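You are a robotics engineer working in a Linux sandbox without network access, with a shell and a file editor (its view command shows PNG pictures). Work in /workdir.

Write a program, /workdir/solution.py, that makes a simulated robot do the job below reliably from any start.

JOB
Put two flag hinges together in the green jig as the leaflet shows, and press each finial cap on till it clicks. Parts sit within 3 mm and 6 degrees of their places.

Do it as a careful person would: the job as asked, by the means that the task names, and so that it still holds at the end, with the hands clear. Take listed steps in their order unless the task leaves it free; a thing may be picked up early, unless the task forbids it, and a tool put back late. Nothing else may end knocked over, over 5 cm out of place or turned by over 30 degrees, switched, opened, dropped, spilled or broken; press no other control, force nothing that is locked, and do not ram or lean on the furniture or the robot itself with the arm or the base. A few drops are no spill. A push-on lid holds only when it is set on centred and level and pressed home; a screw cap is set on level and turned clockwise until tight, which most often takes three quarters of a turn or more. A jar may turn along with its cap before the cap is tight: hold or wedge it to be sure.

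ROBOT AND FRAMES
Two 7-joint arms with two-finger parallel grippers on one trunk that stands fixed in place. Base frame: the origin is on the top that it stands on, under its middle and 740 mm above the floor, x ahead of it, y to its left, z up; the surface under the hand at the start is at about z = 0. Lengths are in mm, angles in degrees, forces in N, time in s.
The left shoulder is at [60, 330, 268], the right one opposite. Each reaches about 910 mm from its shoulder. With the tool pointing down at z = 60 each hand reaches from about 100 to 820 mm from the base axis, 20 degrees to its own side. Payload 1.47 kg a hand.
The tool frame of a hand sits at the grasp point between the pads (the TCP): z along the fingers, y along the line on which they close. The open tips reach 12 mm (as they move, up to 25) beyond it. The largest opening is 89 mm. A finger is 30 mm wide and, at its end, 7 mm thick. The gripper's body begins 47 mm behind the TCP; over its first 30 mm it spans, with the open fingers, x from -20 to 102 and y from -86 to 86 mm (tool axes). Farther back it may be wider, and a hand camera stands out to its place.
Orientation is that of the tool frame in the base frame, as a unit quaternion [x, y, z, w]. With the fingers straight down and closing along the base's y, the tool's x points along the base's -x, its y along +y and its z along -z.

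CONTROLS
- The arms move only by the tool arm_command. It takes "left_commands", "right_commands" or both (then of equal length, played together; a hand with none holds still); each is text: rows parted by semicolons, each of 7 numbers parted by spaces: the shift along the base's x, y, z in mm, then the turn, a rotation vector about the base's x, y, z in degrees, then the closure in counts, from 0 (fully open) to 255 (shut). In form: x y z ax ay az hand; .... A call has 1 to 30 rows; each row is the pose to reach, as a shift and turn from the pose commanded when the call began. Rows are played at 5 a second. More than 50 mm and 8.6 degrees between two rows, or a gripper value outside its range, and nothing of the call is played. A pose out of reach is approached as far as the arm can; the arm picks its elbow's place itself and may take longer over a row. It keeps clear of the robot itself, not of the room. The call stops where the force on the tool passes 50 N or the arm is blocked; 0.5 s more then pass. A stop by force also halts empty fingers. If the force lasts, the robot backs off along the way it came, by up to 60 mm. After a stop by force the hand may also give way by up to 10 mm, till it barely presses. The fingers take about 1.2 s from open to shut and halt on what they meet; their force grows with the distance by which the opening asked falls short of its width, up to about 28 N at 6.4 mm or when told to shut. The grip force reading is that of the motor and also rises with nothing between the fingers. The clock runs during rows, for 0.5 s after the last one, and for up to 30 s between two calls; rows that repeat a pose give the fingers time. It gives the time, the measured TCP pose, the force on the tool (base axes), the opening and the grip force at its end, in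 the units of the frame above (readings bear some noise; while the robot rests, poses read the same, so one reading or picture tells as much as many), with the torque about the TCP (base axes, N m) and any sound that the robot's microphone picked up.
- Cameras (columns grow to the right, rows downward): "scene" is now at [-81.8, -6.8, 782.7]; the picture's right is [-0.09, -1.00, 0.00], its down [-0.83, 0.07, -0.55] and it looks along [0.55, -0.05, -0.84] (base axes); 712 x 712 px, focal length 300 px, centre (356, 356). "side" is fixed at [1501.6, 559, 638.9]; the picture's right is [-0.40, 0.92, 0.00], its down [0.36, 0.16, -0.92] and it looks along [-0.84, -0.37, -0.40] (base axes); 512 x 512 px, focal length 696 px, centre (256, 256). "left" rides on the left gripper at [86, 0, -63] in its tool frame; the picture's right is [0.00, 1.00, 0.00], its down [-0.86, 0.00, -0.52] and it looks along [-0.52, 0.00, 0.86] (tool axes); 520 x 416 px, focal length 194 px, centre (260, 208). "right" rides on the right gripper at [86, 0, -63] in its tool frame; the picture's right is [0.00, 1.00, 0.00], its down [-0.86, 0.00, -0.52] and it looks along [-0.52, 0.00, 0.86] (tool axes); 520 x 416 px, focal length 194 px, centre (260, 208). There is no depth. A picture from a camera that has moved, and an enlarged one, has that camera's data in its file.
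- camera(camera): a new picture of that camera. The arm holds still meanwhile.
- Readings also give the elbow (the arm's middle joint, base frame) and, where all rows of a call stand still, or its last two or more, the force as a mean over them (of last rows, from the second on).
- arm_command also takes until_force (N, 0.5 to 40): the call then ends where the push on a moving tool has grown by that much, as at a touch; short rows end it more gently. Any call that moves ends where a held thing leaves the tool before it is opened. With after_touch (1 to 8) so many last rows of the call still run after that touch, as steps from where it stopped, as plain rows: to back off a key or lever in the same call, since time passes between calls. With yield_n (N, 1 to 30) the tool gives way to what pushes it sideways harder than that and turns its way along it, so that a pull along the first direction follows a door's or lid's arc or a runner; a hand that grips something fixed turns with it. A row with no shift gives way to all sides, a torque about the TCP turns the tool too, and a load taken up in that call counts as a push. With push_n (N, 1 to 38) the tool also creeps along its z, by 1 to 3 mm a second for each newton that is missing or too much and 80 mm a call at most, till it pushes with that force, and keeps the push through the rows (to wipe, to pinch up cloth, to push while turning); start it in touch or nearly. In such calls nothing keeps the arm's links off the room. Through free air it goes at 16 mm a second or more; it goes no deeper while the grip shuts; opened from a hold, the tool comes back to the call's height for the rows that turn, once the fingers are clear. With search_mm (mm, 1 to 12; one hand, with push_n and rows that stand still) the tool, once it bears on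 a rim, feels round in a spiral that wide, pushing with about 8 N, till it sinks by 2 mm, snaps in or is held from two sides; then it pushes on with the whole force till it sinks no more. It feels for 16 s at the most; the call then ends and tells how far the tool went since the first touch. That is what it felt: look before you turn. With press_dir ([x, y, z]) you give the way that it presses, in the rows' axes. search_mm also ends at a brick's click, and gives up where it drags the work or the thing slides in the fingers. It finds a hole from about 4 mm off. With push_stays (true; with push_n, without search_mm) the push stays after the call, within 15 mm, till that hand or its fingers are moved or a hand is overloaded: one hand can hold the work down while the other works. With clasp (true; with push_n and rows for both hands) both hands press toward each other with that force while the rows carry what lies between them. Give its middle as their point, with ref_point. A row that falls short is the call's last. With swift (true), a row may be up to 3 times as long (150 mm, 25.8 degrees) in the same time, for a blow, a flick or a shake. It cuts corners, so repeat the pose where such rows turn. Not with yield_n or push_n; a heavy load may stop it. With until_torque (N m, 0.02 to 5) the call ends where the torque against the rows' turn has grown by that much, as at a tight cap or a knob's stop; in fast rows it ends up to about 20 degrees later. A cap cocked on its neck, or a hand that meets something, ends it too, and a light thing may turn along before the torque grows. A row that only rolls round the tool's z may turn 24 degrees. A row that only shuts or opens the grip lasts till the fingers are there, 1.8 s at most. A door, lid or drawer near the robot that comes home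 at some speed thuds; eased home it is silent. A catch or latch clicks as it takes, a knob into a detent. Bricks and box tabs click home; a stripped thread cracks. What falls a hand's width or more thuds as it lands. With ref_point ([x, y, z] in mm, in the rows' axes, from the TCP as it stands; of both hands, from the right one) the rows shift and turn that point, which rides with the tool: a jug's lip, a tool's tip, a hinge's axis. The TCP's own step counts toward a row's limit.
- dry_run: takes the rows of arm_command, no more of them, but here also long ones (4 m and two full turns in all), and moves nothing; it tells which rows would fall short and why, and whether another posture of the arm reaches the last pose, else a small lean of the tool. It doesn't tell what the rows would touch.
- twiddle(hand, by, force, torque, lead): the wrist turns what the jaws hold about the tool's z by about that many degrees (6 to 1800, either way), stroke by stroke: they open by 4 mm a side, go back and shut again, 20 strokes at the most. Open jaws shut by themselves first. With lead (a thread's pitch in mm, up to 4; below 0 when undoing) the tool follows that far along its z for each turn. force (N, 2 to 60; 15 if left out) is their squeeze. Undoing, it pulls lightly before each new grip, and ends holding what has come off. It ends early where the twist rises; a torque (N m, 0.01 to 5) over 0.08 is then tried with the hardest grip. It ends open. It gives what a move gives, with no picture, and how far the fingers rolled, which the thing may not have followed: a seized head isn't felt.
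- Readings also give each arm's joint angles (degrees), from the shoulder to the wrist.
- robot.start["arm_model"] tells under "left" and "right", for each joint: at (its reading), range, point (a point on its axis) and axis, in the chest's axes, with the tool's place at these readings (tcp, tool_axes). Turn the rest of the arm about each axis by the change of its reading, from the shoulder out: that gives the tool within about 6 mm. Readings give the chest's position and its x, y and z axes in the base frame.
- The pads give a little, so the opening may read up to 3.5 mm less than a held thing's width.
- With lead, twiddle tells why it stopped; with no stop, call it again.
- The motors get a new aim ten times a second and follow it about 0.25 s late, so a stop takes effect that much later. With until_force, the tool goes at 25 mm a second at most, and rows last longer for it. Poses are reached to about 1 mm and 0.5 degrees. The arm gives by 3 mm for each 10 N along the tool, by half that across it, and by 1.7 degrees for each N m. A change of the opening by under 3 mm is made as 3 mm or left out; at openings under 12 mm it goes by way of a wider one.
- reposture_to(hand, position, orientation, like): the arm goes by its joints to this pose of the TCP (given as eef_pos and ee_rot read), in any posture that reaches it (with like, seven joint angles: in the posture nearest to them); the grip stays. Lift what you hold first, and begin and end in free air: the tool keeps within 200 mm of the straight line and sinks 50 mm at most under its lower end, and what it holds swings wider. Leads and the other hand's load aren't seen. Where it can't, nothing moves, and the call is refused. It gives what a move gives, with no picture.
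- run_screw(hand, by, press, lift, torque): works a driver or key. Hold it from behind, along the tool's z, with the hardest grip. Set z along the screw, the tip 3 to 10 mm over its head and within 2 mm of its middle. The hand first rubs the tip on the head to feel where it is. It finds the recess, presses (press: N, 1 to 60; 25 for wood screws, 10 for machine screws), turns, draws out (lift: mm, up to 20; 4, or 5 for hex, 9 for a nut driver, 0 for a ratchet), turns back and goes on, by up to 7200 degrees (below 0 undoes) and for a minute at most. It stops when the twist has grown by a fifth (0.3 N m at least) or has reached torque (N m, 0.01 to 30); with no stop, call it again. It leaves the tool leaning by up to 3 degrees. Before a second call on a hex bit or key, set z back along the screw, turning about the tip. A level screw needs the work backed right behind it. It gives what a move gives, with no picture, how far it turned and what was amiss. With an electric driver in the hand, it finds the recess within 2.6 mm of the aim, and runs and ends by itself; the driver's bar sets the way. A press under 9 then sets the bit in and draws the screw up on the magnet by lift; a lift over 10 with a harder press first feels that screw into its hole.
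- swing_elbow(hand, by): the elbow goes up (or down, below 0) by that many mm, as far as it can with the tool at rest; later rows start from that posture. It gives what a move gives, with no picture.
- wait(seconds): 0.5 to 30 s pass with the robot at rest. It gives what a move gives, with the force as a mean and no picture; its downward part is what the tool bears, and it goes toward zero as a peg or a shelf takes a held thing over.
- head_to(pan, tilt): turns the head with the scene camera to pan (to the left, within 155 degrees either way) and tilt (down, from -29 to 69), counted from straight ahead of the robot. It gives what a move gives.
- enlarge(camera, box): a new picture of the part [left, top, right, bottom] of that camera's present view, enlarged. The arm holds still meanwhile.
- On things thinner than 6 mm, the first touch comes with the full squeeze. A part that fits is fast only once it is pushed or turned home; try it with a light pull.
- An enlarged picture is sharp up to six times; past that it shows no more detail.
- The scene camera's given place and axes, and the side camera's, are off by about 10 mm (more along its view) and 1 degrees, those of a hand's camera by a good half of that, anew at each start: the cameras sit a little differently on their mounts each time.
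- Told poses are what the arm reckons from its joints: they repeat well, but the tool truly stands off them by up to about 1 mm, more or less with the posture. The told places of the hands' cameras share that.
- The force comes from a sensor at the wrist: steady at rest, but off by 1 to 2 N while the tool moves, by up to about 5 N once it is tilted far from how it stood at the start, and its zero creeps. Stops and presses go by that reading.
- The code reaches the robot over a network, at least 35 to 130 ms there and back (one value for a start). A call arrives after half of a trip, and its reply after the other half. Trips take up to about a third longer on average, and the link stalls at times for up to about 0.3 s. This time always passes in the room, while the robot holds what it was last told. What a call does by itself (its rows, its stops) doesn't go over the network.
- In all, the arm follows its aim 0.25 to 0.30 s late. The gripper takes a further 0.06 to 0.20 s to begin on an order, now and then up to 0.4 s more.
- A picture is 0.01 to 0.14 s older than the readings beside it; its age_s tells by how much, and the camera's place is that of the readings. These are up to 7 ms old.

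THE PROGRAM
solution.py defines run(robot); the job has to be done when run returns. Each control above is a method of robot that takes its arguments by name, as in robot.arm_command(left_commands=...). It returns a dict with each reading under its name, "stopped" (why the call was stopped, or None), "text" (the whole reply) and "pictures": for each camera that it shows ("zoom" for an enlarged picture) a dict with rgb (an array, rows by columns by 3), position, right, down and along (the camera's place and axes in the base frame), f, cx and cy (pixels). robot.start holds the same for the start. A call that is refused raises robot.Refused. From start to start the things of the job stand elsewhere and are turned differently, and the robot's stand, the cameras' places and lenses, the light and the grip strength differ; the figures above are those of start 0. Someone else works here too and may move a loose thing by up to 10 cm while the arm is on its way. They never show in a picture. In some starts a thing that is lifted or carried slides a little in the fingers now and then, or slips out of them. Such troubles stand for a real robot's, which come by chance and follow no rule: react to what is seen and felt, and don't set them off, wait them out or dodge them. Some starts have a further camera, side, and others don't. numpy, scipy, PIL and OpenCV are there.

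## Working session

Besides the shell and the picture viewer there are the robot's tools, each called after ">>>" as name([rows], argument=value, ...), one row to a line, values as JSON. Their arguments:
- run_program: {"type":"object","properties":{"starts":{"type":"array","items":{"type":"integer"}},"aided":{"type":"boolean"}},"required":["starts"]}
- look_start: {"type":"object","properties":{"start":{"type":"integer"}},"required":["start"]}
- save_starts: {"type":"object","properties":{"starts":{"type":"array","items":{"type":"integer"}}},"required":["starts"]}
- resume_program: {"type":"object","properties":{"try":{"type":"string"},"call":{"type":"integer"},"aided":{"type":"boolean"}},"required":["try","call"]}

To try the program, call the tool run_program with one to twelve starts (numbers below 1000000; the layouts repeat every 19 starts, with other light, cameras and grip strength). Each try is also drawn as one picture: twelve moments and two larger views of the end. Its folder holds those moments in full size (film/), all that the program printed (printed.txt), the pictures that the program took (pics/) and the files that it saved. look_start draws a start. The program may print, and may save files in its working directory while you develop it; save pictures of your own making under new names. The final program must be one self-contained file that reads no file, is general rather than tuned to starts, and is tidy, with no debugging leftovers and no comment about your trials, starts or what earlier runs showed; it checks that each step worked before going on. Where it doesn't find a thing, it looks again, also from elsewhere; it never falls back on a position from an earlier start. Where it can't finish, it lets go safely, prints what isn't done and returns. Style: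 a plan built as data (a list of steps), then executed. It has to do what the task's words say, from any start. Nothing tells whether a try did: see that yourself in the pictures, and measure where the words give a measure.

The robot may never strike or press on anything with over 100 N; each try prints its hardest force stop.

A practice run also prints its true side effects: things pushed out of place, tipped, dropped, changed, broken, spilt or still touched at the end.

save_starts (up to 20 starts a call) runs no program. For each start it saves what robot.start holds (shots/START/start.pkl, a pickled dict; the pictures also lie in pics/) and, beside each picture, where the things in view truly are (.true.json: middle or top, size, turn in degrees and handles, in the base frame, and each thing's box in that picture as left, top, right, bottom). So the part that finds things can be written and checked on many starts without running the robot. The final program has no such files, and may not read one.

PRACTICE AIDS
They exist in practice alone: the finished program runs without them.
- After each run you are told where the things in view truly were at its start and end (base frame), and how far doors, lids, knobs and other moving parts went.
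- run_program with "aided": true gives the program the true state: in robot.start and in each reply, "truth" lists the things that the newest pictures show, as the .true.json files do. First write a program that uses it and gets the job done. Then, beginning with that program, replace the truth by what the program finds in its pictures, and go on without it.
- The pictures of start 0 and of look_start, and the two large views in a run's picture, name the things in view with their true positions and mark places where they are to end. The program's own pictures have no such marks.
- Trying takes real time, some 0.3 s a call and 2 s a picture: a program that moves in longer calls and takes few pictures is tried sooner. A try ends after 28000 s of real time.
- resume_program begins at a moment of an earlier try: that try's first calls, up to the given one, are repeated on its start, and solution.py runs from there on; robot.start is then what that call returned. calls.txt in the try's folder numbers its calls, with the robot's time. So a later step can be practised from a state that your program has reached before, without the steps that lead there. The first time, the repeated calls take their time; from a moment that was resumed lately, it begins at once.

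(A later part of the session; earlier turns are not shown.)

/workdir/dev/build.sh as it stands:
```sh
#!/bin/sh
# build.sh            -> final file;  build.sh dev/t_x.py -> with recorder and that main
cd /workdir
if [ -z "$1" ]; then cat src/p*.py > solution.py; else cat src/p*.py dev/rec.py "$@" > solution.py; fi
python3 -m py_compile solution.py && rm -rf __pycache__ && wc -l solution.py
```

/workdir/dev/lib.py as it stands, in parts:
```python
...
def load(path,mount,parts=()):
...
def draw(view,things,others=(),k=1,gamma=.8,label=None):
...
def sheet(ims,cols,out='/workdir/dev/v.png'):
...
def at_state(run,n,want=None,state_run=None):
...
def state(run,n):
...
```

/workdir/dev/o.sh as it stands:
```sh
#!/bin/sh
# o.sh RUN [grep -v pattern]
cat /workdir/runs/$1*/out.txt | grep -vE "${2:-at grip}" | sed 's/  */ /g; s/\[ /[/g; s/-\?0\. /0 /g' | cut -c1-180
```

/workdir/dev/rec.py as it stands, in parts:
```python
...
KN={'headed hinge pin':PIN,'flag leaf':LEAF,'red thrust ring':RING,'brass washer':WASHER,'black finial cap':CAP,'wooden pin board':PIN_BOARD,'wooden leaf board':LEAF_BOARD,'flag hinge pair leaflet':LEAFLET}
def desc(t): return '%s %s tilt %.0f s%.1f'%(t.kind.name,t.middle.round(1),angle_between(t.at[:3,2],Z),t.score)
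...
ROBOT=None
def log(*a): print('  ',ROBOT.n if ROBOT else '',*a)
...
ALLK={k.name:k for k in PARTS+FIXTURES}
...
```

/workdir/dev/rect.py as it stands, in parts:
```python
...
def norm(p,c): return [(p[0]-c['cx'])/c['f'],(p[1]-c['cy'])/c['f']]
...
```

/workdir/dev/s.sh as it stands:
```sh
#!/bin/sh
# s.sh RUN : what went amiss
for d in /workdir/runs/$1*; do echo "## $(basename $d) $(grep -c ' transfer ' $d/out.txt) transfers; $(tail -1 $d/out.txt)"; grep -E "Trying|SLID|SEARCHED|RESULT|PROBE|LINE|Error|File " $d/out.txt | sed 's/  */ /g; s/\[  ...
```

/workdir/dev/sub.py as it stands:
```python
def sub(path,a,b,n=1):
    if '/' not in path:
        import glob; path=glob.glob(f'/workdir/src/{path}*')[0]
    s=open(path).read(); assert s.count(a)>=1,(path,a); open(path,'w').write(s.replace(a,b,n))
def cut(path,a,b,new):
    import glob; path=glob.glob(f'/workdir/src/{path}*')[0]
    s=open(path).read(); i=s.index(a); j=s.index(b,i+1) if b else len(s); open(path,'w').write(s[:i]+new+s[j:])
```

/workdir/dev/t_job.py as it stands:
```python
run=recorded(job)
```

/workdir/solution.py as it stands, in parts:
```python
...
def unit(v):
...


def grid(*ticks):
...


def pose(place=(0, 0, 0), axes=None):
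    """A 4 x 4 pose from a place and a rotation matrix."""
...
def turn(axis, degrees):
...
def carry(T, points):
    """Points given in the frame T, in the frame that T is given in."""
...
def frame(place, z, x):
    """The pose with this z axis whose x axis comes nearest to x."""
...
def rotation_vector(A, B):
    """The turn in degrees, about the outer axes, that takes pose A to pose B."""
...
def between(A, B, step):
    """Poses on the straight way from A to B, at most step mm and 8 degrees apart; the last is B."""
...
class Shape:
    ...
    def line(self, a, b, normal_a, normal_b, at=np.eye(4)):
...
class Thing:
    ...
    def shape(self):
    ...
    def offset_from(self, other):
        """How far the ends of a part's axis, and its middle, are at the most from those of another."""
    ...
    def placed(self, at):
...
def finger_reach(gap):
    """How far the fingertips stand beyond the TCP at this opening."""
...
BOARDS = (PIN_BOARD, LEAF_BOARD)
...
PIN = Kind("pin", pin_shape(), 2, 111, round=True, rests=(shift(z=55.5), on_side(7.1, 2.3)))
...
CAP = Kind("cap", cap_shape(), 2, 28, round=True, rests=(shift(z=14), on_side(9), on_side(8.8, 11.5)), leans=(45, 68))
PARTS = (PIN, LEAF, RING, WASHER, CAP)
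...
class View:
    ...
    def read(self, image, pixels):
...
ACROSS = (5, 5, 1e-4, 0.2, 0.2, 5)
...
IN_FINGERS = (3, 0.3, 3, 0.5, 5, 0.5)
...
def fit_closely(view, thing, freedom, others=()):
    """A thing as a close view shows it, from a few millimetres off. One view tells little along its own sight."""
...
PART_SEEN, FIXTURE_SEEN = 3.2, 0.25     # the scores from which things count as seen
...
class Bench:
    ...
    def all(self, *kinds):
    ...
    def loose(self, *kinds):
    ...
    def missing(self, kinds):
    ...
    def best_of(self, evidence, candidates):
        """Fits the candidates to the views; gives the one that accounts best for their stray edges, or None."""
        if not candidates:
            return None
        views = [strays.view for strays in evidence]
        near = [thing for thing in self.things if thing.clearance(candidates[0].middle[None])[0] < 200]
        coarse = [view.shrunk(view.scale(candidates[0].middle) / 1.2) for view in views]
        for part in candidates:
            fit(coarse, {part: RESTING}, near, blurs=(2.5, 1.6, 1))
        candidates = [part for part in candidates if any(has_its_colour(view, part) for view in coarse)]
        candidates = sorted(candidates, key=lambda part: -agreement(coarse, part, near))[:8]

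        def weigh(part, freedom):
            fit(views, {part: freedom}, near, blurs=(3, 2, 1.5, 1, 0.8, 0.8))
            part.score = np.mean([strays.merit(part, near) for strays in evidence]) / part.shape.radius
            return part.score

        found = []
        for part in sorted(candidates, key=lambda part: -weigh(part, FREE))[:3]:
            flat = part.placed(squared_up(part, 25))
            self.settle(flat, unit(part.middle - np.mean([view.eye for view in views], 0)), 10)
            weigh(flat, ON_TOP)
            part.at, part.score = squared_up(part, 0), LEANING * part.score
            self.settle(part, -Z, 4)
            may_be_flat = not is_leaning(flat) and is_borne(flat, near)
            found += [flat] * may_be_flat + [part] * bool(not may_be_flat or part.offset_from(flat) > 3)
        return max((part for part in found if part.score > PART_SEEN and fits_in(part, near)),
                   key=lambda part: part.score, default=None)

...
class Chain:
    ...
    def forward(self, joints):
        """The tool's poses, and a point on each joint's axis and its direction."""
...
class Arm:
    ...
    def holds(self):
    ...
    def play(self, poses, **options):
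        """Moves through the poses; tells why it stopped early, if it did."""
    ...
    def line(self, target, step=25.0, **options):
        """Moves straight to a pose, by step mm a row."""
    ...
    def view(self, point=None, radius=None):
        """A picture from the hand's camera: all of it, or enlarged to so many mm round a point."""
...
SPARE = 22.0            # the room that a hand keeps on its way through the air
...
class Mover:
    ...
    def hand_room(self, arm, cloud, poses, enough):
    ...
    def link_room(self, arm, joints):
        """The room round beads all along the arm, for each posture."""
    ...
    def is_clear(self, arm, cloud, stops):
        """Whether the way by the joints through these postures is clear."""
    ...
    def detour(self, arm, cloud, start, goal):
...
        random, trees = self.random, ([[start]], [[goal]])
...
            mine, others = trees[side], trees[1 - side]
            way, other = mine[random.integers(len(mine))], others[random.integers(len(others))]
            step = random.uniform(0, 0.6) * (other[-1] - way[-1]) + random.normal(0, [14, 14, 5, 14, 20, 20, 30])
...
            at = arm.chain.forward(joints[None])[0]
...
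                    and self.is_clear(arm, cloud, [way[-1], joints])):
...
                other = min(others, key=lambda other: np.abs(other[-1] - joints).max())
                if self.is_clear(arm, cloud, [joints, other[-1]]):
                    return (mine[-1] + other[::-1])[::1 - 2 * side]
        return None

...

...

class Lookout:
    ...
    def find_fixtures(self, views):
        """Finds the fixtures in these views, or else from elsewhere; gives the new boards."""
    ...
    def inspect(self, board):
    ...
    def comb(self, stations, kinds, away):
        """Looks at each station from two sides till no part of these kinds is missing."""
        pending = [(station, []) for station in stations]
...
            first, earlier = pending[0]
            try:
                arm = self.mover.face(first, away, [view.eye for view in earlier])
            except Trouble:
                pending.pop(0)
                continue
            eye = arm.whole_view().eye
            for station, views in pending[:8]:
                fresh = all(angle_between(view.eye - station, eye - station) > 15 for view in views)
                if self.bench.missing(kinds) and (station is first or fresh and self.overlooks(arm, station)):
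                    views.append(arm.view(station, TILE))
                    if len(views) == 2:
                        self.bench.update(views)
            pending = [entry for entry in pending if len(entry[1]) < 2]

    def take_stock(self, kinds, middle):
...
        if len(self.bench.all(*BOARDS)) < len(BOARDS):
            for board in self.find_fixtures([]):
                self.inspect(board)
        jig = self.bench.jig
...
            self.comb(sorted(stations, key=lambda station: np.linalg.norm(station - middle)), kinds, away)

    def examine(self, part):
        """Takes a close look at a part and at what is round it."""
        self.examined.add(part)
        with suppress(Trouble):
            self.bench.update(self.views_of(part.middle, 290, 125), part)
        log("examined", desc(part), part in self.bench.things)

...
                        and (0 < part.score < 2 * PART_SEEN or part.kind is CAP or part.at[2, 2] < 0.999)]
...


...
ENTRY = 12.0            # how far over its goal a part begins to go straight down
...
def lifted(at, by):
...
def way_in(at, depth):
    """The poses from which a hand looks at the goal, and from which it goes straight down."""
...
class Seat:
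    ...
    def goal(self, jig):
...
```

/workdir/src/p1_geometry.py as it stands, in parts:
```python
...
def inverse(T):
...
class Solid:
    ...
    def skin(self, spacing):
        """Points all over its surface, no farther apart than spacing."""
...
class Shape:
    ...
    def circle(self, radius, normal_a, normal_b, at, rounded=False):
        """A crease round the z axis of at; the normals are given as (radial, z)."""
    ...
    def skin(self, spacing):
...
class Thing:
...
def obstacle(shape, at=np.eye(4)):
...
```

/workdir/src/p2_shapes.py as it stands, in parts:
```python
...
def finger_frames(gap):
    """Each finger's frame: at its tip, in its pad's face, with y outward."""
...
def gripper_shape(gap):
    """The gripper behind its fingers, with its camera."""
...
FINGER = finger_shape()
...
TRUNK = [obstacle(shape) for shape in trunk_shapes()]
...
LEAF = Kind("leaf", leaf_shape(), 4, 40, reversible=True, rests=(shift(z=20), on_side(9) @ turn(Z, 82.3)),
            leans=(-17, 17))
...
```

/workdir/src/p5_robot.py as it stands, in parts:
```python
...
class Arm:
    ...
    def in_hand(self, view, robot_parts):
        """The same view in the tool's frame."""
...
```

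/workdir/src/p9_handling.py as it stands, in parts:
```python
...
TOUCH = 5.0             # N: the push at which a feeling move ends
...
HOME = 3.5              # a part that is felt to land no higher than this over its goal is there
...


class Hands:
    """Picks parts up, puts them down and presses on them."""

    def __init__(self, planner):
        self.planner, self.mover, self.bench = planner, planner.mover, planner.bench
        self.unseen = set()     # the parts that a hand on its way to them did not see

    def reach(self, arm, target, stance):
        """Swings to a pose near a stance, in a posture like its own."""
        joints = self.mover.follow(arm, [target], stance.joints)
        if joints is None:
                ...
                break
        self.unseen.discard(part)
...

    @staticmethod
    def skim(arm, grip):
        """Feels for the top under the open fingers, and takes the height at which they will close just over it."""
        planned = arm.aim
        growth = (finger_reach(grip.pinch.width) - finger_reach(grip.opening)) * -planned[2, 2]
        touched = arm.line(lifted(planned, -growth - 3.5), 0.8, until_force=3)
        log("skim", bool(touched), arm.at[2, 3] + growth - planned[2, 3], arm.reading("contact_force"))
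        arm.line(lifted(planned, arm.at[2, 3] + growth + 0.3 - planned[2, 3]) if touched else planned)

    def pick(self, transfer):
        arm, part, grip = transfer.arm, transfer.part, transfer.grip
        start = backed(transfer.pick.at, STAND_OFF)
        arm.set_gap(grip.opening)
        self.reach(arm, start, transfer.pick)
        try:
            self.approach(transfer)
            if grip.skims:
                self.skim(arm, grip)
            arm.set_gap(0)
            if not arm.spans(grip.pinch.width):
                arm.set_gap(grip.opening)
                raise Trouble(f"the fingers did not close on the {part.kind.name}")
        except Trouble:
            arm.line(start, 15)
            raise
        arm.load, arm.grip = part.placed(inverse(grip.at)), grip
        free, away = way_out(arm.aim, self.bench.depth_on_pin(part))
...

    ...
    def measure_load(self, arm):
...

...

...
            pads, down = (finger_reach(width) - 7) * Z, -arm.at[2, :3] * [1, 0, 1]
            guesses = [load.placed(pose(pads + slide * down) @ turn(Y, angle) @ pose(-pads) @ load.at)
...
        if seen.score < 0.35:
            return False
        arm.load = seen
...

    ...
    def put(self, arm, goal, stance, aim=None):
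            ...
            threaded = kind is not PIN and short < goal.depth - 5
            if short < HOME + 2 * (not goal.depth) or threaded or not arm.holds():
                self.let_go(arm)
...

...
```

```bash
cd /workdir; python3 - <<'E'
exec(open('/workdir/dev/sub.py').read())
cut('p9','''        seen, slid = fit_closely(view, load, ACROSS)''','''        if seen.score < 0.35:''','''
        def merit(guess):
            along_sight = (guess.middle - load.middle) @ unit(load.middle - view.eye)
            return guess.score - 0.01 * guess.offset_from(load) - 0.04 * abs(along_sight)

        log_load(arm, load)
        seen = max(fit_closely(view, load, ACROSS), fit_closely(view, load, IN_FINGERS), key=merit)
        if seen.score < 0.6 or seen.offset_from(load) > 1.8:
            pads, down = (finger_reach(width) - 7) * Z, -arm.at[2, :3] * [1, 0, 1]
            guesses = [load.placed(pose(pads + slide * down) @ turn(Y, angle) @ pose(-pads) @ load.at)
                       for slide, angle in grid((0, 4, 8), (-36, -24, -12, 0, 12, 24, 36))]
            seen = max(seen, *(fit_closely(view, guess, IN_FINGERS) for guess in guesses), key=merit)
        log("SLID" if seen.offset_from(load) > 2.5 else "load", seen.middle - load.middle, rotation_vector(load.at, seen.at), "%.2f" % seen.score, "gap", arm.gap)
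''')
cut('p9','''    @staticmethod
    def lower(''','''    @staticmethod
    def let_go''','''    @staticmethod
    def feel_down(arm, target, depth):
        """Feels down to a pose, slowly where the load enters and where it lands; tells how far over it that ended."""
        heights = [depth + ENTRY, depth + 3, max(depth - 4, 2.5), 2.5, -8]
        arm.play([at for top, end, step in zip(heights, heights[1:], (4, 1.2, 5, 1.0))
                  for at in between(lifted(target, top), lifted(target, end), step)], until_force=TOUCH)
        log("lowered %.1f of %.0f" % (arm.at[2, 3] - target[2, 3], depth))
        return arm.at[2, 3] - target[2, 3]

    def lower(self, arm, target, depth):
        """Lowers the load to a pose, feeling round for the way where it lands early; tells how far over it it ends."""
        level = frame(0 * Z, Z, target[:3, 1])
        arm.line(lifted(target, depth + ENTRY), 15)
        short = self.feel_down(arm, target, depth)
        for probe in PROBES if depth and arm.load.kind is not PIN else ():
            if short > max(HOME, depth - 5) and arm.holds():
                spot = pose(carry(level, (*probe, 0))) @ target
                arm.play([*between(arm.aim, lifted(arm.aim, max(depth + ENTRY - short, 0)), 4), way_in(spot, depth)[1]])
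                log("PROBE", probe)
                short = self.feel_down(arm, spot, depth)
        if short > HOME and arm.holds() and depth and (arm.load.kind is PIN or short < depth - 5):
            arm.play([arm.aim], push_n=10, search_mm=4, press_dir=[0, 0, -1])
            log("SEARCHED", arm.at[:3, 3] - target[:3, 3])
        return arm.at[2, 3] - target[2, 3]

''')
sub('p9','''if abs(short) < HOME + (not goal.depth) or threaded''','''if short < HOME + 2 * (not goal.depth) or threaded''')
sub('p9','''

class Hands:''','''PROBES = ((0, 3), (0, -3), (3, 0), (-3, 0), (0, 6), (0, -6))    # where to feel for a pin: along the grip, across it


class Hands:''')
sub('p7','''        while pending and self.bench.missing(kinds):''','''        while pending and self.lacks(kinds):''')
cut('p7','''    def search(self, kinds''','''    def examine(''','''    def take_stock(self, kinds, middle):
        """Makes sure of where the parts of these kinds are; searches outward from a point for those that are missing."""
        if len(self.bench.all(*BOARDS)) < len(BOARDS):
            for board in self.find_fixtures([]):
                self.inspect(board)
        jig = self.bench.jig
        for centre, counts, away in ((middle, (5, 3), 470), (jig.middle, (6, 4), 380), (jig.middle, (7, 5), 470)):
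            ticks = (205 * (np.arange(count) - (count - 1) / 2) for count in counts)
            stations = centre * [1, 1, 0] + grid(*ticks, (10,)) @ jig.at[:3, :3].T
            self.comb(sorted(stations, key=lambda station: np.linalg.norm(station - middle)), kinds, away)

''')
cut('p7','''    def doubtful(self):''',None,'''    def lacks(self, kinds):
        """Whether a part of these kinds is missing, once those that were not made out well have had a close look."""
        for _ in range(12):
            doubtful = [part for part in self.bench.loose(*PARTS) if part not in self.examined
                        and (0 < part.score < 2 * PART_SEEN or part.kind is CAP or part.at[2, 2] < 0.999)]
            if doubtful and not self.bench.missing(kinds):
                self.examine(max(doubtful, key=lambda part: part.shape.radius))
        return bool(self.bench.missing(kinds))
''')
sub('p7','SURVEY_RANGE, TILE = 470.0, 180.0       # how far off the bench is searched, and the radius of one picture','TILE = 180.0            # the radius of one picture when the bench is searched')
cut('p6','''        for side in (0, 1) * 600:''','''        return None

    def hop''','''        for side, ceiling in zip(itertools.cycle((0, 1)), np.linspace(250, 800, 1500)):
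            mine, others = trees[side], trees[1 - side]
            way, other = mine[random.integers(len(mine))], others[random.integers(len(others))]
            step = random.uniform(0, 0.6) * (other[-1] - way[-1]) + random.normal(0, [14, 14, 5, 14, 20, 20, 30])
            joints = np.clip(way[-1] + random.uniform(0.3, 1) * step, arm.chain.low, arm.chain.high)
            at = arm.chain.forward(joints[None])[0]
            if (at[0, 2, 3] < max(ceiling, top) and self.link_room(arm, joints[None]).min() > SPARE
                    and self.hand_room(arm, cloud, at, SPARE + 11)[0] > SPARE + 10
                    and self.is_clear(arm, cloud, [way[-1], joints])):
                count = next(i for i, stop in enumerate(way, 1) if self.is_clear(arm, cloud, [stop, joints]))
                mine.append([*way[:count], joints])
                other = min(others, key=lambda other: np.abs(other[-1] - joints).max())
                if self.is_clear(arm, cloud, [joints, other[-1]]):
                    return (mine[-1] + other[::-1])[::1 - 2 * side]
''')
sub('p6','''        random, trees = self.random, ([[start]], [[goal]])
''','''        random, trees = self.random, ([[start]], [[goal]])
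        top = arm.chain.forward(np.array([start, goal]))[0][:, 2, 3].max()
''')
sub('p6','"""Grows clear ways out of two postures at random till two of them join; None if they do not."""','"""Grows clear ways out of two postures at random, low ones first, till two join; None if they do not."""')
E
grep -n "SURVEY_RANGE\|\.search(\|doubtful()" src/*.py; sed -n 4,12p src/p9_handling.py
cat >> dev/rec.py <<'E'
def log_load(arm,load):
    if ROBOT: pickle.dump((ROBOT.n,load.kind.name,load.at,arm.grip.pinch.width),open('loads.pkl','ab'))
E
sed -i 's/Trying|SLID|SEARCHED|RESULT|REFUSED|/Trying|SLID|SEARCHED|RESULT|PROBE|LINE|/' dev/s.sh; sh dev/build.sh dev/t_job.py; python3 -m pyflakes solution.py 2>&1 | head -5
```

```text
src/p5_robot.py:205:        self.clicks += bool(re.search("heard:.*(snap|click)", self.readings["text"]))

TOUCH = 5.0             # N: the push at which a feeling move ends
FIRM = 40.0             # N: the hardest push on a cap
HOME = 3.5              # a part that is felt to land no higher than this over its goal is there
PROBES = ((0, 3), (0, -3), (3, 0), (-3, 0), (0, 6), (0, -6))    # where to feel for a pin: along the grip, across it


class Hands:
    """Picks parts up, puts them down and presses on them."""
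2584 solution.py
python3.13: No module named pyflakes
```

>>> run_program(starts=[3,4,5,6,7,8], aided=true)

```text
start 3: the program ran to its end; ended at 891 s after 454 calls; force stops 0; side effects: none; picture: runs/026_start3/film.png
truly, at the start (base frame, mm): headed hinge pin middle [177.0, 170.0, 60.0], turned -140.0 degrees; flag leaf middle [651.0, 549.0, 20.0], turned 124.0 degrees; flag leaf middle [566.0, 410.0, 20.0], turned 47.0 degrees; red thrust ring middle [8.0, 152.0, 4.0], turned -172.0 degrees; brass washer middle [99.0, 104.0, 28.0], turned -140.0 degrees; headed hinge pin middle [139.0, 138.0, 60.0], turned -140.0 degrees; flag leaf middle [355.0, 415.0, 20.0], turned 151.0 degrees; flag leaf middle [374.0, 224.0, 20.0], turned 173.0 degrees; red thrust ring middle [91.0, -61.0, 4.0], turned -157.0 degrees; brass washer middle [63.0, 73.0, 28.0], turned -140.0 degrees; black finial cap middle [219.0, 180.0, 16.0], turned -119.0 degrees; black finial cap middle [239.0, 303.0, 9.0], turned -108.0 degrees; flag hinge pair leaflet middle [595.0, 170.0, 133.0], turned -142.0 degrees; wooden pin board middle [145.0, 97.0, 17.0], turned -140.0 degrees; wooden leaf board middle [534.0, 499.0, 13.0], turned -135.0 degrees
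truly, at the end (base frame, mm): headed hinge pin middle [385.0, 349.0, 64.0], turned -150.0 degrees; flag leaf middle [305.0, 269.0, 86.0], turned 45.0 degrees; flag leaf middle [271.0, 236.0, 38.0], turned -135.0 degrees; red thrust ring middle [385.0, 349.0, 62.0], turned 127.0 degrees; brass washer middle [385.0, 349.0, 108.0], turned -15.0 degrees; headed hinge pin middle [288.0, 253.0, 64.0], turned -137.0 degrees; flag leaf middle [401.0, 365.0, 38.0], turned 46.0 degrees; flag leaf middle [368.0, 332.0, 86.0], turned -135.0 degrees; red thrust ring middle [288.0, 253.0, 62.0], turned 139.0 degrees; brass washer middle [288.0, 253.0, 108.0], turned -149.0 degrees; black finial cap middle [385.0, 349.0, 125.0], turned 147.0 degrees; black finial cap middle [288.0, 253.0, 125.0], turned -126.0 degrees

start 4: the program ran to its end; ended at 905 s after 446 calls; force stops 0; side effects: none; picture: runs/026_start4/film.png
truly, at the start (base frame, mm): headed hinge pin middle [259.0, -505.0, 60.0], turned -87.0 degrees; flag leaf middle [97.0, -10.0, 32.0], turned 36.0 degrees; flag leaf middle [227.0, 31.0, 20.0], turned -89.0 degrees; red thrust ring middle [374.0, -207.0, 4.0], turned 171.0 degrees; brass washer middle [264.0, -607.0, 28.0], turned -87.0 degrees; headed hinge pin middle [261.0, -555.0, 60.0], turned -87.0 degrees; flag leaf middle [342.0, -155.0, 20.0], turned -167.0 degrees; flag leaf middle [255.0, -78.0, 12.0], turned 180.0 degrees; red thrust ring middle [339.0, -353.0, 4.0], turned -154.0 degrees; brass washer middle [267.0, -654.0, 28.0], turned -87.0 degrees; black finial cap middle [168.0, -664.0, 9.0], turned -11.0 degrees; black finial cap middle [265.0, -353.0, 26.0], turned 78.0 degrees; wooden pin board middle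 [298.0, -575.0, 17.0], turned -87.0 degrees
truly, at the end (base frame, mm): headed hinge pin middle [275.0, -232.0, 64.0], turned -61.0 degrees; flag leaf middle [275.0, -255.0, 86.0], turned -90.0 degrees; flag leaf middle [275.0, -391.0, 38.0], turned -90.0 degrees; red thrust ring middle [275.0, -231.0, 62.0], turned -102.0 degrees; brass washer middle [275.0, -231.0, 108.0], turned 2.0 degrees; headed hinge pin middle [275.0, -368.0, 64.0], turned -89.0 degrees; flag leaf middle [275.0, -208.0, 38.0], turned 90.0 degrees; flag leaf middle [275.0, -344.0, 86.0], turned 90.0 degrees; red thrust ring middle [275.0, -368.0, 62.0], turned -151.0 degrees; brass washer middle [275.0, -367.0, 108.0], turned 47.0 degrees; black finial cap middle [275.0, -368.0, 125.0], turned -76.0 degrees; black finial cap middle [275.0, -232.0, 125.0], turned 49.0 degrees

start 5: the program ran to its end; ended at 1014 s after 473 calls; force stops 0; side effects: none; picture: runs/026_start5/film.png
truly, at the start (base frame, mm): headed hinge pin middle [472.0, -490.0, 60.0], turned -52.0 degrees; flag leaf middle [-55.0, -105.0, 20.0], turned -73.0 degrees; flag leaf middle [334.0, -175.0, 6.0], turned -20.0 degrees; red thrust ring middle [269.0, -322.0, 4.0], turned 17.0 degrees; brass washer middle [535.0, -571.0, 28.0], turned -52.0 degrees; headed hinge pin middle [503.0, -530.0, 60.0], turned -52.0 degrees; flag leaf middle [100.0, 5.0, 27.0], turned -105.0 degrees; flag leaf middle [62.0, -134.0, 32.0], turned -9.0 degrees; red thrust ring middle [427.0, -574.0, 4.0], turned 39.0 degrees; brass washer middle [565.0, -608.0, 28.0], turned -52.0 degrees; black finial cap middle [489.0, -299.0, 9.0], turned -7.0 degrees; black finial cap middle [484.0, -426.0, 9.0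], turned 102.0 degrees; flag hinge pair leaflet middle [459.0, -63.0, 133.0], turned -48.0 degrees; wooden pin board middle [544.0, -525.0, 17.0], turned -52.0 degrees
truly, at the end (base frame, mm): headed hinge pin middle [288.0, -253.0, 64.0], turned -60.0 degrees; flag leaf middle [401.0, -365.0, 38.0], turned -45.0 degrees; flag leaf middle [368.0, -332.0, 86.0], turned 135.0 degrees; red thrust ring middle [287.0, -253.0, 62.0], turned 24.0 degrees; brass washer middle [287.0, -253.0, 108.0], turned 60.0 degrees; headed hinge pin middle [385.0, -349.0, 64.0], turned -30.0 degrees; flag leaf middle [305.0, -269.0, 86.0], turned -45.0 degrees; flag leaf middle [271.0, -236.0, 38.0], turned 135.0 degrees; red thrust ring middle [385.0, -349.0, 62.0], turned 45.0 degrees; brass washer middle [385.0, -349.0, 108.0], turned 16.0 degrees; black finial cap middle [288.0, -252.0, 126.0], turned 39.0 degrees; black finial cap middle [484.0, -426.0, 9.0], turned 102.0 degrees

start 6: the program ran to its end; ended at 841 s after 349 calls; force stops 0; side effects: none; picture: runs/026_start6/film.png
truly, at the start (base frame, mm): headed hinge pin middle [512.0, -413.0, 60.0], turned -36.0 degrees; flag leaf middle [98.0, -123.0, 32.0], turned 68.0 degrees; flag leaf middle [111.0, -10.0, 27.0], turned -96.0 degrees; red thrust ring middle [383.0, -321.0, 21.0], turned -117.0 degrees; brass washer middle [594.0, -473.0, 28.0], turned -36.0 degrees; headed hinge pin middle [552.0, -442.0, 60.0], turned -36.0 degrees; flag leaf middle [198.0, 75.0, 20.0], turned -15.0 degrees; flag leaf middle [156.0, -262.0, 6.0], turned 6.0 degrees; red thrust ring middle [404.0, -420.0, 4.0], turned 51.0 degrees; brass washer middle [633.0, -501.0, 28.0], turned -36.0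 degrees; black finial cap middle [381.0, -183.0, 9.0], turned 78.0 degrees; black finial cap middle [440.0, -349.0, 9.0], turned -66.0 degrees; flag hinge pair leaflet middle [600.0, -92.0, 133.0], turned -36.0 degrees; wooden pin board middle [591.0, -427.0, 17.0], turned -36.0 degrees
truly, at the end (base frame, mm): headed hinge pin middle [288.0, -182.0, 64.0], turned 30.0 degrees; flag leaf middle [271.0, -166.0, 38.0], turned 135.0 degrees; flag leaf middle [305.0, -199.0, 86.0], turned -45.0 degrees; red thrust ring middle [384.0, -278.0, 62.0], turned -107.0 degrees; brass washer middle [594.0, -473.0, 28.0], turned -36.0 degrees; headed hinge pin middle [384.0, -278.0, 64.0], turned -3.0 degrees; flag leaf middle [401.0, -295.0, 38.0], turned -45.0 degrees; flag leaf middle [156.0, -262.0, 6.0], turned 6.0 degrees; red thrust ring middle [288.0, -182.0, 62.0], turned 113.0 degrees; brass washer middle [633.0, -501.0, 28.0], turned -36.0 degrees; black finial cap middle [381.0, -183.0, 9.0], turned 78.0 degrees; black finial cap middle [315.0, 48.0, 9.0], turned 112.0 degrees

start 7: the program ran to its end; ended at 1021 s after 495 calls; force stops 0; side effects: none; picture: runs/026_start7/film.png
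truly, at the start (base frame, mm): headed hinge pin middle [445.0, -516.0, 60.0], turned -72.0 degrees; flag leaf middle [92.0, -190.0, 20.0], turned 139.0 degrees; flag leaf middle [16.0, -146.0, 20.0], turned 177.0 degrees; red thrust ring middle [686.0, -543.0, 4.0], turned 114.0 degrees; brass washer middle [476.0, -613.0, 28.0], turned -72.0 degrees; headed hinge pin middle [460.0, -563.0, 60.0], turned -72.0 degrees; flag leaf middle [285.0, -157.0, 20.0], turned -132.0 degrees; flag leaf middle [187.0, -234.0, 20.0], turned 179.0 degrees; red thrust ring middle [378.0, -350.0, 21.0], turned -89.0 degrees; brass washer middle [491.0, -659.0, 28.0], turned -72.0 degrees; black finial cap middle [503.0, -441.0, 9.0], turned 80.0 degrees; black finial cap middle [397.0, -449.0, 9.0], turned -91.0 degrees; flag hinge pair leaflet middle [560.0, -245.0, 133.0], turned -42.0 degrees; wooden pin board middle [500.0, -574.0, 17.0], turned -72.0 degrees
truly, at the end (base frame, mm): headed hinge pin middle [288.0, -252.0, 64.0], turned 40.0 degrees; flag leaf middle [368.0, -332.0, 86.0], turned 135.0 degrees; flag leaf middle [305.0, -269.0, 86.0], turned -45.0 degrees; red thrust ring middle [385.0, -349.0, 62.0], turned -83.0 degrees; brass washer middle [288.0, -252.0, 108.0], turned -15.0 degrees; headed hinge pin middle [384.0, -349.0, 64.0], turned -21.0 degrees; flag leaf middle [271.0, -235.0, 38.0], turned 135.0 degrees; flag leaf middle [401.0, -365.0, 38.0], turned -45.0 degrees; red thrust ring middle [288.0, -252.0, 62.0], turned -150.0 degrees; brass washer middle [385.0, -349.0, 108.0], turned 0.0 degrees; black finial cap middle [288.0, -252.0, 125.0], turned -179.0 degrees; black finial cap middle [384.0, -349.0, 125.0], turned -131.0 degrees

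start 8: the program ran to its end; ended at 941 s after 491 calls; force stops 0; side effects: none; picture: runs/026_start8/film.png
truly, at the start (base frame, mm): headed hinge pin middle [269.0, 48.0, 60.0], turned 179.0 degrees; flag leaf middle [565.0, 102.0, 20.0], turned 73.0 degrees; flag leaf middle [658.0, 135.0, 6.0], turned -133.0 degrees; red thrust ring middle [549.0, -101.0, 4.0], turned -173.0 degrees; brass washer middle [167.0, 50.0, 28.0], turned 179.0 degrees; headed hinge pin middle [219.0, 49.0, 60.0], turned 179.0 degrees; flag leaf middle [828.0, -90.0, 20.0], turned -52.0 degrees; flag leaf middle [616.0, -62.0, 20.0], turned 173.0 degrees; red thrust ring middle [183.0, 138.0, 4.0], turned -2.0 degrees; brass washer middle [119.0, 51.0, 28.0], turned 179.0 degrees; black finial cap middle [335.0, -89.0, 9.0], turned -2.0 degrees; black finial cap middle [171.0, -28.0, 25.0], turned -158.0 degrees; flag hinge pair leaflet middle [623.0, -249.0, 133.0], turned -178.0 degrees; wooden pin board middle [196.0, 14.0, 17.0], turned 179.0 degrees
truly, at the end (base frame, mm): headed hinge pin middle [432.0, 24.0, 64.0], turned -129.0 degrees; flag leaf middle [544.0, 25.0, 86.0], turned 180.0 degrees; flag leaf middle [456.0, 25.0, 86.0], turned 0.0 degrees; red thrust ring middle [432.0, 25.0, 62.0], turned 121.0 degrees; brass washer middle [432.0, 25.0, 108.0], turned 165.0 degrees; headed hinge pin middle [568.0, 25.0, 64.0], turned -118.0 degrees; flag leaf middle [591.0, 25.0, 38.0], turned 0.0 degrees; flag leaf middle [409.0, 24.0, 38.0], turned 180.0 degrees; red thrust ring middle [568.0, 25.0, 62.0], turned -90.0 degrees; brass washer middle [568.0, 25.0, 108.0], turned 135.0 degrees; black finial cap middle [432.0, 24.0, 125.0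], turned 95.0 degrees; black finial cap middle [568.0, 25.0, 125.0], turned 72.0 degrees
```

```bash
cd /workdir; sh dev/s.sh 026
```

```text
## 026_start3 14 transfers; wall 1136 cpu 221
 135 SLID [1.9 -0.1 -0.7] [0.1 0.7 -0. ] 0.76 gap 9.7
 164 SEARCHED [-1.9 -3.3 0.2]
RESULT ok 890.9 clicks 2
423 heard: snap;437 heard: snap;
## 026_start4 14 transfers; wall 1179 cpu 255
 174 SEARCHED [3. -0.9 1.9]
RESULT ok 904.6 clicks 2
416 heard: snap;433 heard: snap;
## 026_start5 16 transfers; wall 1307 cpu 366
 188 SLID [-1.8 0.2 -1.4] [-0.2 -0.3 0.3] 0.70 gap 9.6
      2 put the pin of hinge 2: the pin is not seen where it was.
 227 SEARCHED [2.5 0.1 0.6]
      6 put the cap of hinge 2: there is no way to take a cap there.
RESULT Not done: put the cap of hinge 2 1014.0 clicks 0

## 026_start6 10 transfers; wall 1148 cpu 331
      6 put the upper leaf of hinge 2: there is no way to take a leaf there.
RESULT Not done: put the upper leaf of hinge 2 840.8 clicks 0

## 026_start7 17 transfers; wall 1317 cpu 290
 174 SEARCHED [1.1 -2. -1.2]
put the pin of hinge 2: the pin is not seen where it was.
 200 SEARCHED [-0.1 0.3 -0.6]
 219 SLID [1.1 0.3 0.2] [0.1 -10.7 -0.6] 0.67 gap 2.7
put the lower leaf of hinge 1: the leaf has slid too far in the fingers.
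put the thrust ring of hinge 2: the thrust ring is not seen where it was.
RESULT ok 1021.0 clicks 2
465 heard: snap;480 heard: snap;
## 026_start8 19 transfers; wall 1174 cpu 199
 96 SEARCHED [-4.4 2.9 -1.7]
put the pin of hinge 2: the pin has slipped out of the fingers.
 131 SEARCHED [1.3 -0.1 0.1]
put the lower leaf of hinge 1: the leaf has slipped out of the fingers.
 190 SLID [1.5 0.1 1.5] [-1.6 -0.9 2.4] 0.72 gap 64.1
 207 SLID [1. 0. 1.4] [-0.4 4.7 -0.2] 0.80 gap 2.9
 261 SLID [0.9 -0.4 -3.9] [-0.3 16.1 -0.9] 0.80 gap 40.0
 263 SLID [1.4 0.3 -2. ] [-0. 2. 0.2] 0.96 gap 40.0
 285 SLID [-2.1 0.1 1.6] [-0.3 -0.8 -0.4] 0.80 gap 64.4
 351 SLID [-0.7 -0. 1.3] [-0.1 -3.2 -0.2] 0.89 gap 2.9
RESULT ok 941.0 clicks 2
108 left the tool;144 left the tool;465 heard: snap;478 heard: snap;
```

```bash
cd /workdir; for s in 3 4 5 7 8; do echo "#$s"; sh dev/o.sh 026_start$s 'at grip|bear|off|REFUSED|Trying|over|check' | awk '/== .* pin of hinge 1/{p=1} /== .*lower leaf/{p=0} p' | grep -v "^==" | sed 's/ cost.*//; s/ w 10 21//; s/ gap.*//' | tr '\n' ';' | cut -c1-1100; echo; done
```

```text
#3
 123 transfer left pin [176.3 170.4 59.5] tilt 0 s0.0 hold [8.5 0 40.3] tilts -15 -15; 126 sight [-0.2 0.7 0 ] [0 0 -0.] 0.93; 128 sight [-0.7 1. 0 ] [0 0 0.] 0.94; 135 SLID [1.9 -0.1 -0.7] [0.1 0.7 0 ] 0.76; 137 load [0 0 0.] [0 0.1 -0.1] 0.70; 138 aim [0.2 -0.1 -0.1] 0.84; 140 lowered -0.0 of 9; 143 transfer right pin [138.6 138.3 59.5] tilt 0 s0.0 hold [4.3 0 40.9] tilts -7 -8; 151 sight [1.2 -0.2 0 ] [0 0 -0.] 0.80; 153 sight [-0.4 0 0 ] [0 0 -0.] 0.83; 160 load [-0.7 0.1 -0.6] [-0.2 -0.5 0.2] 0.85; 161 aim [1.3 0.4 -0.6] 0.88; 163 lowered 9.3 of 9; 164 SEARCHED [-1.9 -3.3 0.2];

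#4
 139 transfer right pin [260.6 -503. 59.5] tilt 0 s0.0 hold [8.5 0 40.3] tilts -15 -15; 144 sight [0 -0.5 0 ] [0 0 -0.] 0.92; 146 sight [-0.6 -0.1 0 ] [0 0 -0.] 0.92; 153 load [-0.8 0 -0.5] [0 -0.5 -0.1] 0.83; 154 aim [1.4 0.8 -0.9] 0.83; 156 lowered 0.6 of 9; 159 transfer right pin [262.2 -554. 59.5] tilt 1 s0.0 hold [8.5 0 40.3] tilts -14 -15; 162 sight [0.6 0.9 0 ] [0 0 0.] 0.82; 164 sight [-0.3 -0.3 0 ] [0 0 0.] 0.83; 170 load [-1.9 0.2 -1.3] [0.4 0.1 -0.5] 0.72; 171 aim [1.4 0.9 -0.8] 0.83; 173 lowered 10.1 of 9; 174 SEARCHED [3. -0.9 1.9];

#5
 176 transfer right pin [472.5 -488.9 59.5] tilt 1 s0.0 hold [4.3 0 40.9] tilts -7 -8; 179 sight [0.6 -0.8 0 ] [0 0 -0.] 0.50; 181 sight [0.1 0.7 0 ] [0 0 -0.] 0.50; 188 SLID [-1.8 0.2 -1.4] [-0.2 -0.3 0.3] 0.70; 190 load [-0.1 0 -0.1] [0 0.1 0 ] 0.70; 191 aim [0.5 -0.1 -0.2] 0.77; 193 lowered 2.2 of 9; 196 transfer right pin [503.4 -531.6 59.5] tilt 2 s0.0 hold [0 0 41.] tilts 2 0; 199 sight [-0.3 -0.3 0 ] [0 0 0.] 0.41; 200 TROUBLE the pin is not seen where it was; 204 examined pin [503.4 -531.6 59.5] tilt 2 s0.0 False; 204 transfer right pin [501.5 -531.1 59.5] tilt 1 s0.0 hold [0 0 41.] tilts 1 0; 207 sight [0.7 -0.1 0 ] [0 0 0.] 0.42; 208 TROUBLE the pin is not seen where it was; 212 examined pin [501.5 -531.1 59.5] tilt 1 s0.0 False; 212 transfer right pin [502.1 -530 59.5] tilt 1 s0.0 hold [0 0 41.] tilts -1 0; 215 sight [0.6 0.2 0 ] [0 0 -0.] 0.85; 217 sight [0.3 0.2 0 ] [0 0 0.] 0.86; 223 load [-0.2 0 -0.2] [0 -0.6 0 ] 0.80; 224 aim [0.3 -0.2 -0.1] 0.77; 226 lowered 8.4 of 9; 227 SEARCHED [2.5 0.1 0.6];

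#7
 156 transfer right pin [446.5 -515.5 59.5] tilt 0 s0.0 hold [4.3 0 40.9] tilts -7 -8; 161 sight [-1. -0.4 0 ] [0 0 0.] 0.88; 163 sight [0.2 0.5 0 ] [0 0 0.] 0.87; 170 load [-0.6 0.4 -0.5] [0.1 -0.5 -0.2] 0.79; 171 aim [0.4 -0.4 -0.1] 0.73; 173 lowered 8.0 of 9; 174 SEARCHED [1.1 -2. -1.2]; 177 transfer right pin [458.4 -562.6 59.5] tilt 2 s0.0 hold [0 0 41.] tilts -2 0; 180 sight [1.4 0.1 0 ] [0 0 -0.] 0.39; 181 TROUBLE the pin is not seen where it was; 185 examined pin [458.4 -562.6 59.5] tilt 2 s0.0 False; 185 transfer right pin [459.9 -563.1 59.5] tilt 1 s0.0 hold [0 0 41.] tilts -1 0; 188 sight [0 -0.1 0 ] [0 0 -0.] 0.76; 190 sight [0.3 -0.1 0 ] [0 0 -0.] 0.85; 196 load [-0.4 0.1 -0.3] [0.2 0 -0.3] 0.78; 197 aim [0 -0.9 0 ] 0.84; 199 lowered 7.9 of 9; 200 SEARCHED [-0.1 0.3 -0.6];

#8
 81 transfer left pin [269. 46.5 59.5] tilt 0 s0.0 hold [0 0 41.] tilts 0 0; 84 sight [-0.2 0.3 0 ] [0 0 -0.] 0.86; 86 sight [0 -0.1 0 ] [0 0 -0.] 0.89; 92 load [-1.9 -0.1 0.4] [0.1 0.3 0 ] 0.85; 93 aim [0.8 -0.9 -0.2] 0.88; 95 lowered 6.6 of 9; 96 SEARCHED [-4.4 2.9 -1.7]; 99 transfer left pin [218. 48.4 59.5] tilt 0 s0.0 hold [0 0 41.] tilts -0 0; 102 sight [0 0 -0.] [0 0 -0.] 0.88; 104 sight [0.4 -0.1 0 ] [0 0 -0.] 0.90; 109 TROUBLE the pin has slipped out of the fingers; 114 transfer left pin [220 47.4 59.5] tilt 0 s0.0 hold [0 0 41.] tilts 0 0; 117 sight [-1.5 0.1 0 ] [0 0 -0.] 0.87; 119 sight [-0.1 0.3 0 ] [0 0 -0.] 0.89; 127 load [-0.4 -0.1 -0.3] [0.1 -0.2 -0.1] 0.87; 128 aim [0.4 -1.2 -0.3] 0.91; 130 lowered 7.7 of 9; 131 SEARCHED [1.3 -0.1 0.1];
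```

```bash
cd /workdir; cat >> dev/lib.py <<'E'
def loads(run,kinds=None):
    "(n, in-hand view, load, true centre in the tool frame, truth, tool)"
    d=f'/workdir/runs/{run}'; L=[]; f=open(d+'/loads.pkl','rb')
    while True:
        try: L.append(pickle.load(f))
        except EOFError: break
    L=[l for l in L if not kinds or l[1] in kinds]
    F,V=at_state(run,max(int(x.split('_')[-1][:-4]) for x in glob.glob(d+'/state_*')),{l[0] for l in L}); out=[]
    for n,k,at,w in L:
        v=V[n]; t=Thing(ALLK[k],at); c=[x for x in v.truth or () if KN.get(x['name']) is t.kind]
        x=min(c,key=lambda x:np.linalg.norm(x['centre']-carry(v.tool,t.middle)),default=None)
        out.append((n,v.arm.in_hand(v,[obstacle(gripper_shape(round(w))),*(obstacle(FINGER,a) for a in finger_frames(w))]),t,x and carry(inverse(v.tool),x['centre']),x,v.tool))
    return out
E
cat > dev/e_x.py <<'E'
exec(open('/workdir/dev/lib.py').read())
np.set_printoptions(precision=1)
ims=[]
for s in (3,4,5,7,8):
  for n,v,t,c,x,tool in loads(f'026_start{s}',['pin']):
    head=lambda p: carry(p.at,-55*Z)-carry(t.at,-55*Z)
    a=fit_closely(v,t,ACROSS); l=fit_closely(v,t,IN_FINGERS); p=fit_closely(v,t,(3,.3,1e-4,.5,5,1e-4))
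    print(s,n,'true',c-t.middle,x['tilt'],'| head across',head(a),'%.2f'%a.score,'loose',head(l),'%.2f'%l.score,'pivot',head(p),'%.2f'%p.score,'mid',(p.middle-t.middle)[0].round(1))
    if (s,n) in((4,170),(8,92),(3,160),(5,223)): ims.append(draw(v,[a],k=1.5)[:,270:510])
sheet(ims,4)
E
python3 dev/e_x.py | sed 's/  */ /g; s/\[ /[/g'
```

```text
3 135 true [2.3 -0.6 -1.2] 1 | head across [1.4 -0.2 0.1] 0.62 loose [2.5 -0.2 -0.8] 0.76 pivot [2.4 -0.2 -0.3] 0.74 mid 1.2
3 137 true [0.4 0.3 -0.3] 0 | head across [0.1 -0.1 -0. ] 0.70 loose [0.4 -0.1 1.3] 0.56 pivot [0.1 -0.1 -0. ] 0.70 mid 0.0
3 160 true [-1.4 -0.1 -0.3] 0 | head across [-1.1 0.3 -0.5] 0.85 loose [-1.5 0.3 0.6] 0.82 pivot [-1.4 0.3 -0. ] 0.84 mid -1.4
4 153 true [-1. 0.2 -0.1] 0 | head across [-1.2 -0. -0.4] 0.83 loose [-1.9 -0. 1.7] 0.84 pivot [-1.4 -0.1 0. ] 0.81 mid -1.3
4 170 true [-1.3 -0.2 0.3] 1 | head across [-1.8 -0.3 -1.3] 0.72 loose [-3. -0.1 2.5] 0.82 pivot [-2.4 -0.2 0.3] 0.79 mid -1.3
5 188 true [-1.9 -0.3 1.2] 0 | head across [-2.1 0.4 -1.4] 0.70 loose [-3.6 0.4 1.8] 0.82 pivot [-2.9 0.4 0.2] 0.81 mid -1.4
5 190 true [-0.1 0.1 2.6] 0 | head across [0. -0. -0.1] 0.70 loose [-1.6 0. 3.3] 0.84 pivot [-0.2 0. 0.1] 0.71 mid 0.6
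5 223 true [-0.4 0.7 0.7] 1 | head across [-0.8 -0. -0.2] 0.80 loose [-1.7 0. 1.6] 0.80 pivot [-1. 0. -0.] 0.81 mid -0.4
7 170 true [-0.1 -0.1 -0.5] 1 | head across [-1.2 0.3 -0.4] 0.79 loose [-1.6 0.4 0.7] 0.80 pivot [-1.4 0.3 0. ] 0.79 mid -1.2
7 196 true [-0.5 0. 0.4] 1 | head across [-0.4 -0. -0.3] 0.78 loose [-1.1 0. 1.4] 0.78 pivot [-0.5 -0. -0. ] 0.77 mid -0.8
8 92 true [-0.7 -0.4 -0.2] 0 | head across [-1.1 0. -0.7] 0.70 loose [-1.6 -0.1 0.4] 0.85 pivot [-1.4 -0.1 -0. ] 0.85 mid -1.5
8 127 true [0.2 -0. -0.3] 0 | head across [-0.7 -0.2 -0.3] 0.87 loose [-1.1 -0.2 0.5] 0.86 pivot [-0.9 -0.2 -0. ] 0.85 mid -0.8
```

```bash
cd /workdir; sh dev/o.sh 026_start5 | grep -E "^== .*(room|cap of hinge 2)|examined cap|transfer.* cap" | uniq | cut -c1-150; sh dev/o.sh 026_start6 | grep -E "^== .*(room|upper leaf of hinge 2)|^leaf" | uniq| cut -c1-150; cat >> dev/lib.py <<'E'
def plan_view(F,c,r=200,size=500,extra=()):
    im=np.full((size,size,3),255,np.uint8); k=size/2/r
    def dots(P,col):
        for p in P: cv2.circle(im,(int(size/2-(p[1]-c[1])*k),int(size/2-(p[0]-c[0])*k)),1,col,-1)
    for t in [*F.mover.shoulders,*TRUNK]: dots(carry(t.at,t.shape.skin(8)),(200,200,200))
    for t in F.bench.things: dots(carry(t.at,t.shape.skin(4)),(0,0,255) if t.kind in PARTS else (0,150,0))
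    for P in extra: dots(P,(255,0,0))
    return im
E
cat > dev/e_x.py <<'E'
exec(open('/workdir/dev/lib.py').read())
def last(r): return max(int(x.split('_')[-1][:-4]) for x in glob.glob(f'/workdir/runs/{r}/state_*'))
A=state('026_start5',last('026_start5')); B=state('026_start6',last('026_start6'))
a=A.bench.loose(CAP)[0]; b=B.bench.loose(LEAF)[0]; print(desc(a),a.at[:3,2],desc(b),b.at[:3,0])
sheet([plan_view(A,a.middle,150),plan_view(B,b.middle,220)],2)
E
python3 dev/e_x.py; grep -n "def gripper_shape" -A14 src/p2_shapes.py; grep -n "^FINGER\|^BRACKET" -A3 src/p2_shapes.py
```

```text
 172 examined cap [484.4 -425.6 8.6] tilt 101 s8.4 True
 176 examined cap [488.9 -299.9 8.7] tilt 90 s10.3 True
== 176 make room for the hinges 436.6
 438 transfer right cap [488.9 -299.9 8.7] tilt 90 s10.3 w 18 29 hold [-7. 0 19.1] tilts 0 0 cost 21.6 to [294. -512. 9.] cpu 347
 453 transfer right cap [293.7 -512.7 9. ] tilt 90 s0.0 w 18 29 hold [-12.9 0 18.7] tilts 45 -45 cost 17.5 to [287. -253. 126.] cpu 349
== 471 put the cap of hinge 2 in its place 992.4
== 154 make room for the hinges 451.2
leaflet [600.4 -92.1 132.7] tilt 0 s0.8 | off [0.4 -0.1 -0.3] tilt 0
leaf board [118.3 -138.3 13. ] tilt 0 s0.5 | off [0.3 -0.3 0 ] tilt 0
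leaf [98.4 -122.6 32. ] tilt 0 s8.0 | off [0.4 0.4 0 ] tilt 0
leaf [198.7 76.1 20 ] tilt 0 s6.5 | off [0.7 1.1 0 ] tilt 0
leaf [156.5 -262.5 5.8] tilt 90 s15.0 | off [0.5 -0.5 -0.2] tilt 90
leaf [111.1 -10.4 27. ] tilt 14 s7.9 | off [0.1 -0.4 0 ] tilt 15
== 347 put the upper leaf of hinge 2 in its place 806.2
cap [ 483.7 -426.3    8.6] tilt 101 s5.3 [-0.98  0.02 -0.2 ] leaf [ 156.5 -262.5    5.8] tilt 90 s15.0 [ 0.99  0.1  -0.13]
110:def gripper_shape(gap):
111-    """The gripper behind its fingers, with its camera."""
112-    knuckle = 53 + 0.4 * gap
113-    shape = Shape(1).block((-17, -knuckle, -100), (17, knuckle, finger_reach(gap) - 64))
114-    for at in finger_frames(gap):
115-        shape.block((-14, 5, -52), (14, 22, -40.5), at).block((-17, 5, -66), (17, 36, -50), at)
116-    shape.block((-19, -45, -77), (19, 45, -47.2)).block((-30, -52, -110), (30, 52, -77))
117-    shape.block((-39, -52, -150), (39, 52, -110)).block((-56, -17, -121), (-30, 17, -82))
118-    shape.block((88, -16, -103), (106, 16, -63)).block((70, -16, -106), (112, 16, -76))
119-    return shape.block((38, -16, -132), (70, 16, -92))
120-
121-
122-def on_side(height, slope=0.0):
123-    """At rest with the axis along x, sloping down by some degrees."""
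124-    return shift(z=height) @ turn(Y, 90 + slope)
135:FINGER = finger_shape()
136:BRACKET = Shape(1).block((19, -18, -54), (102, 18, -47))    # the room between the palm and the camera is not free
137-TRUNK = [obstacle(shape) for shape in trunk_shapes()]
138-HEAD = obstacle(Shape(1).tube(110, 660, 840), shift(-140, 0))
139-
```

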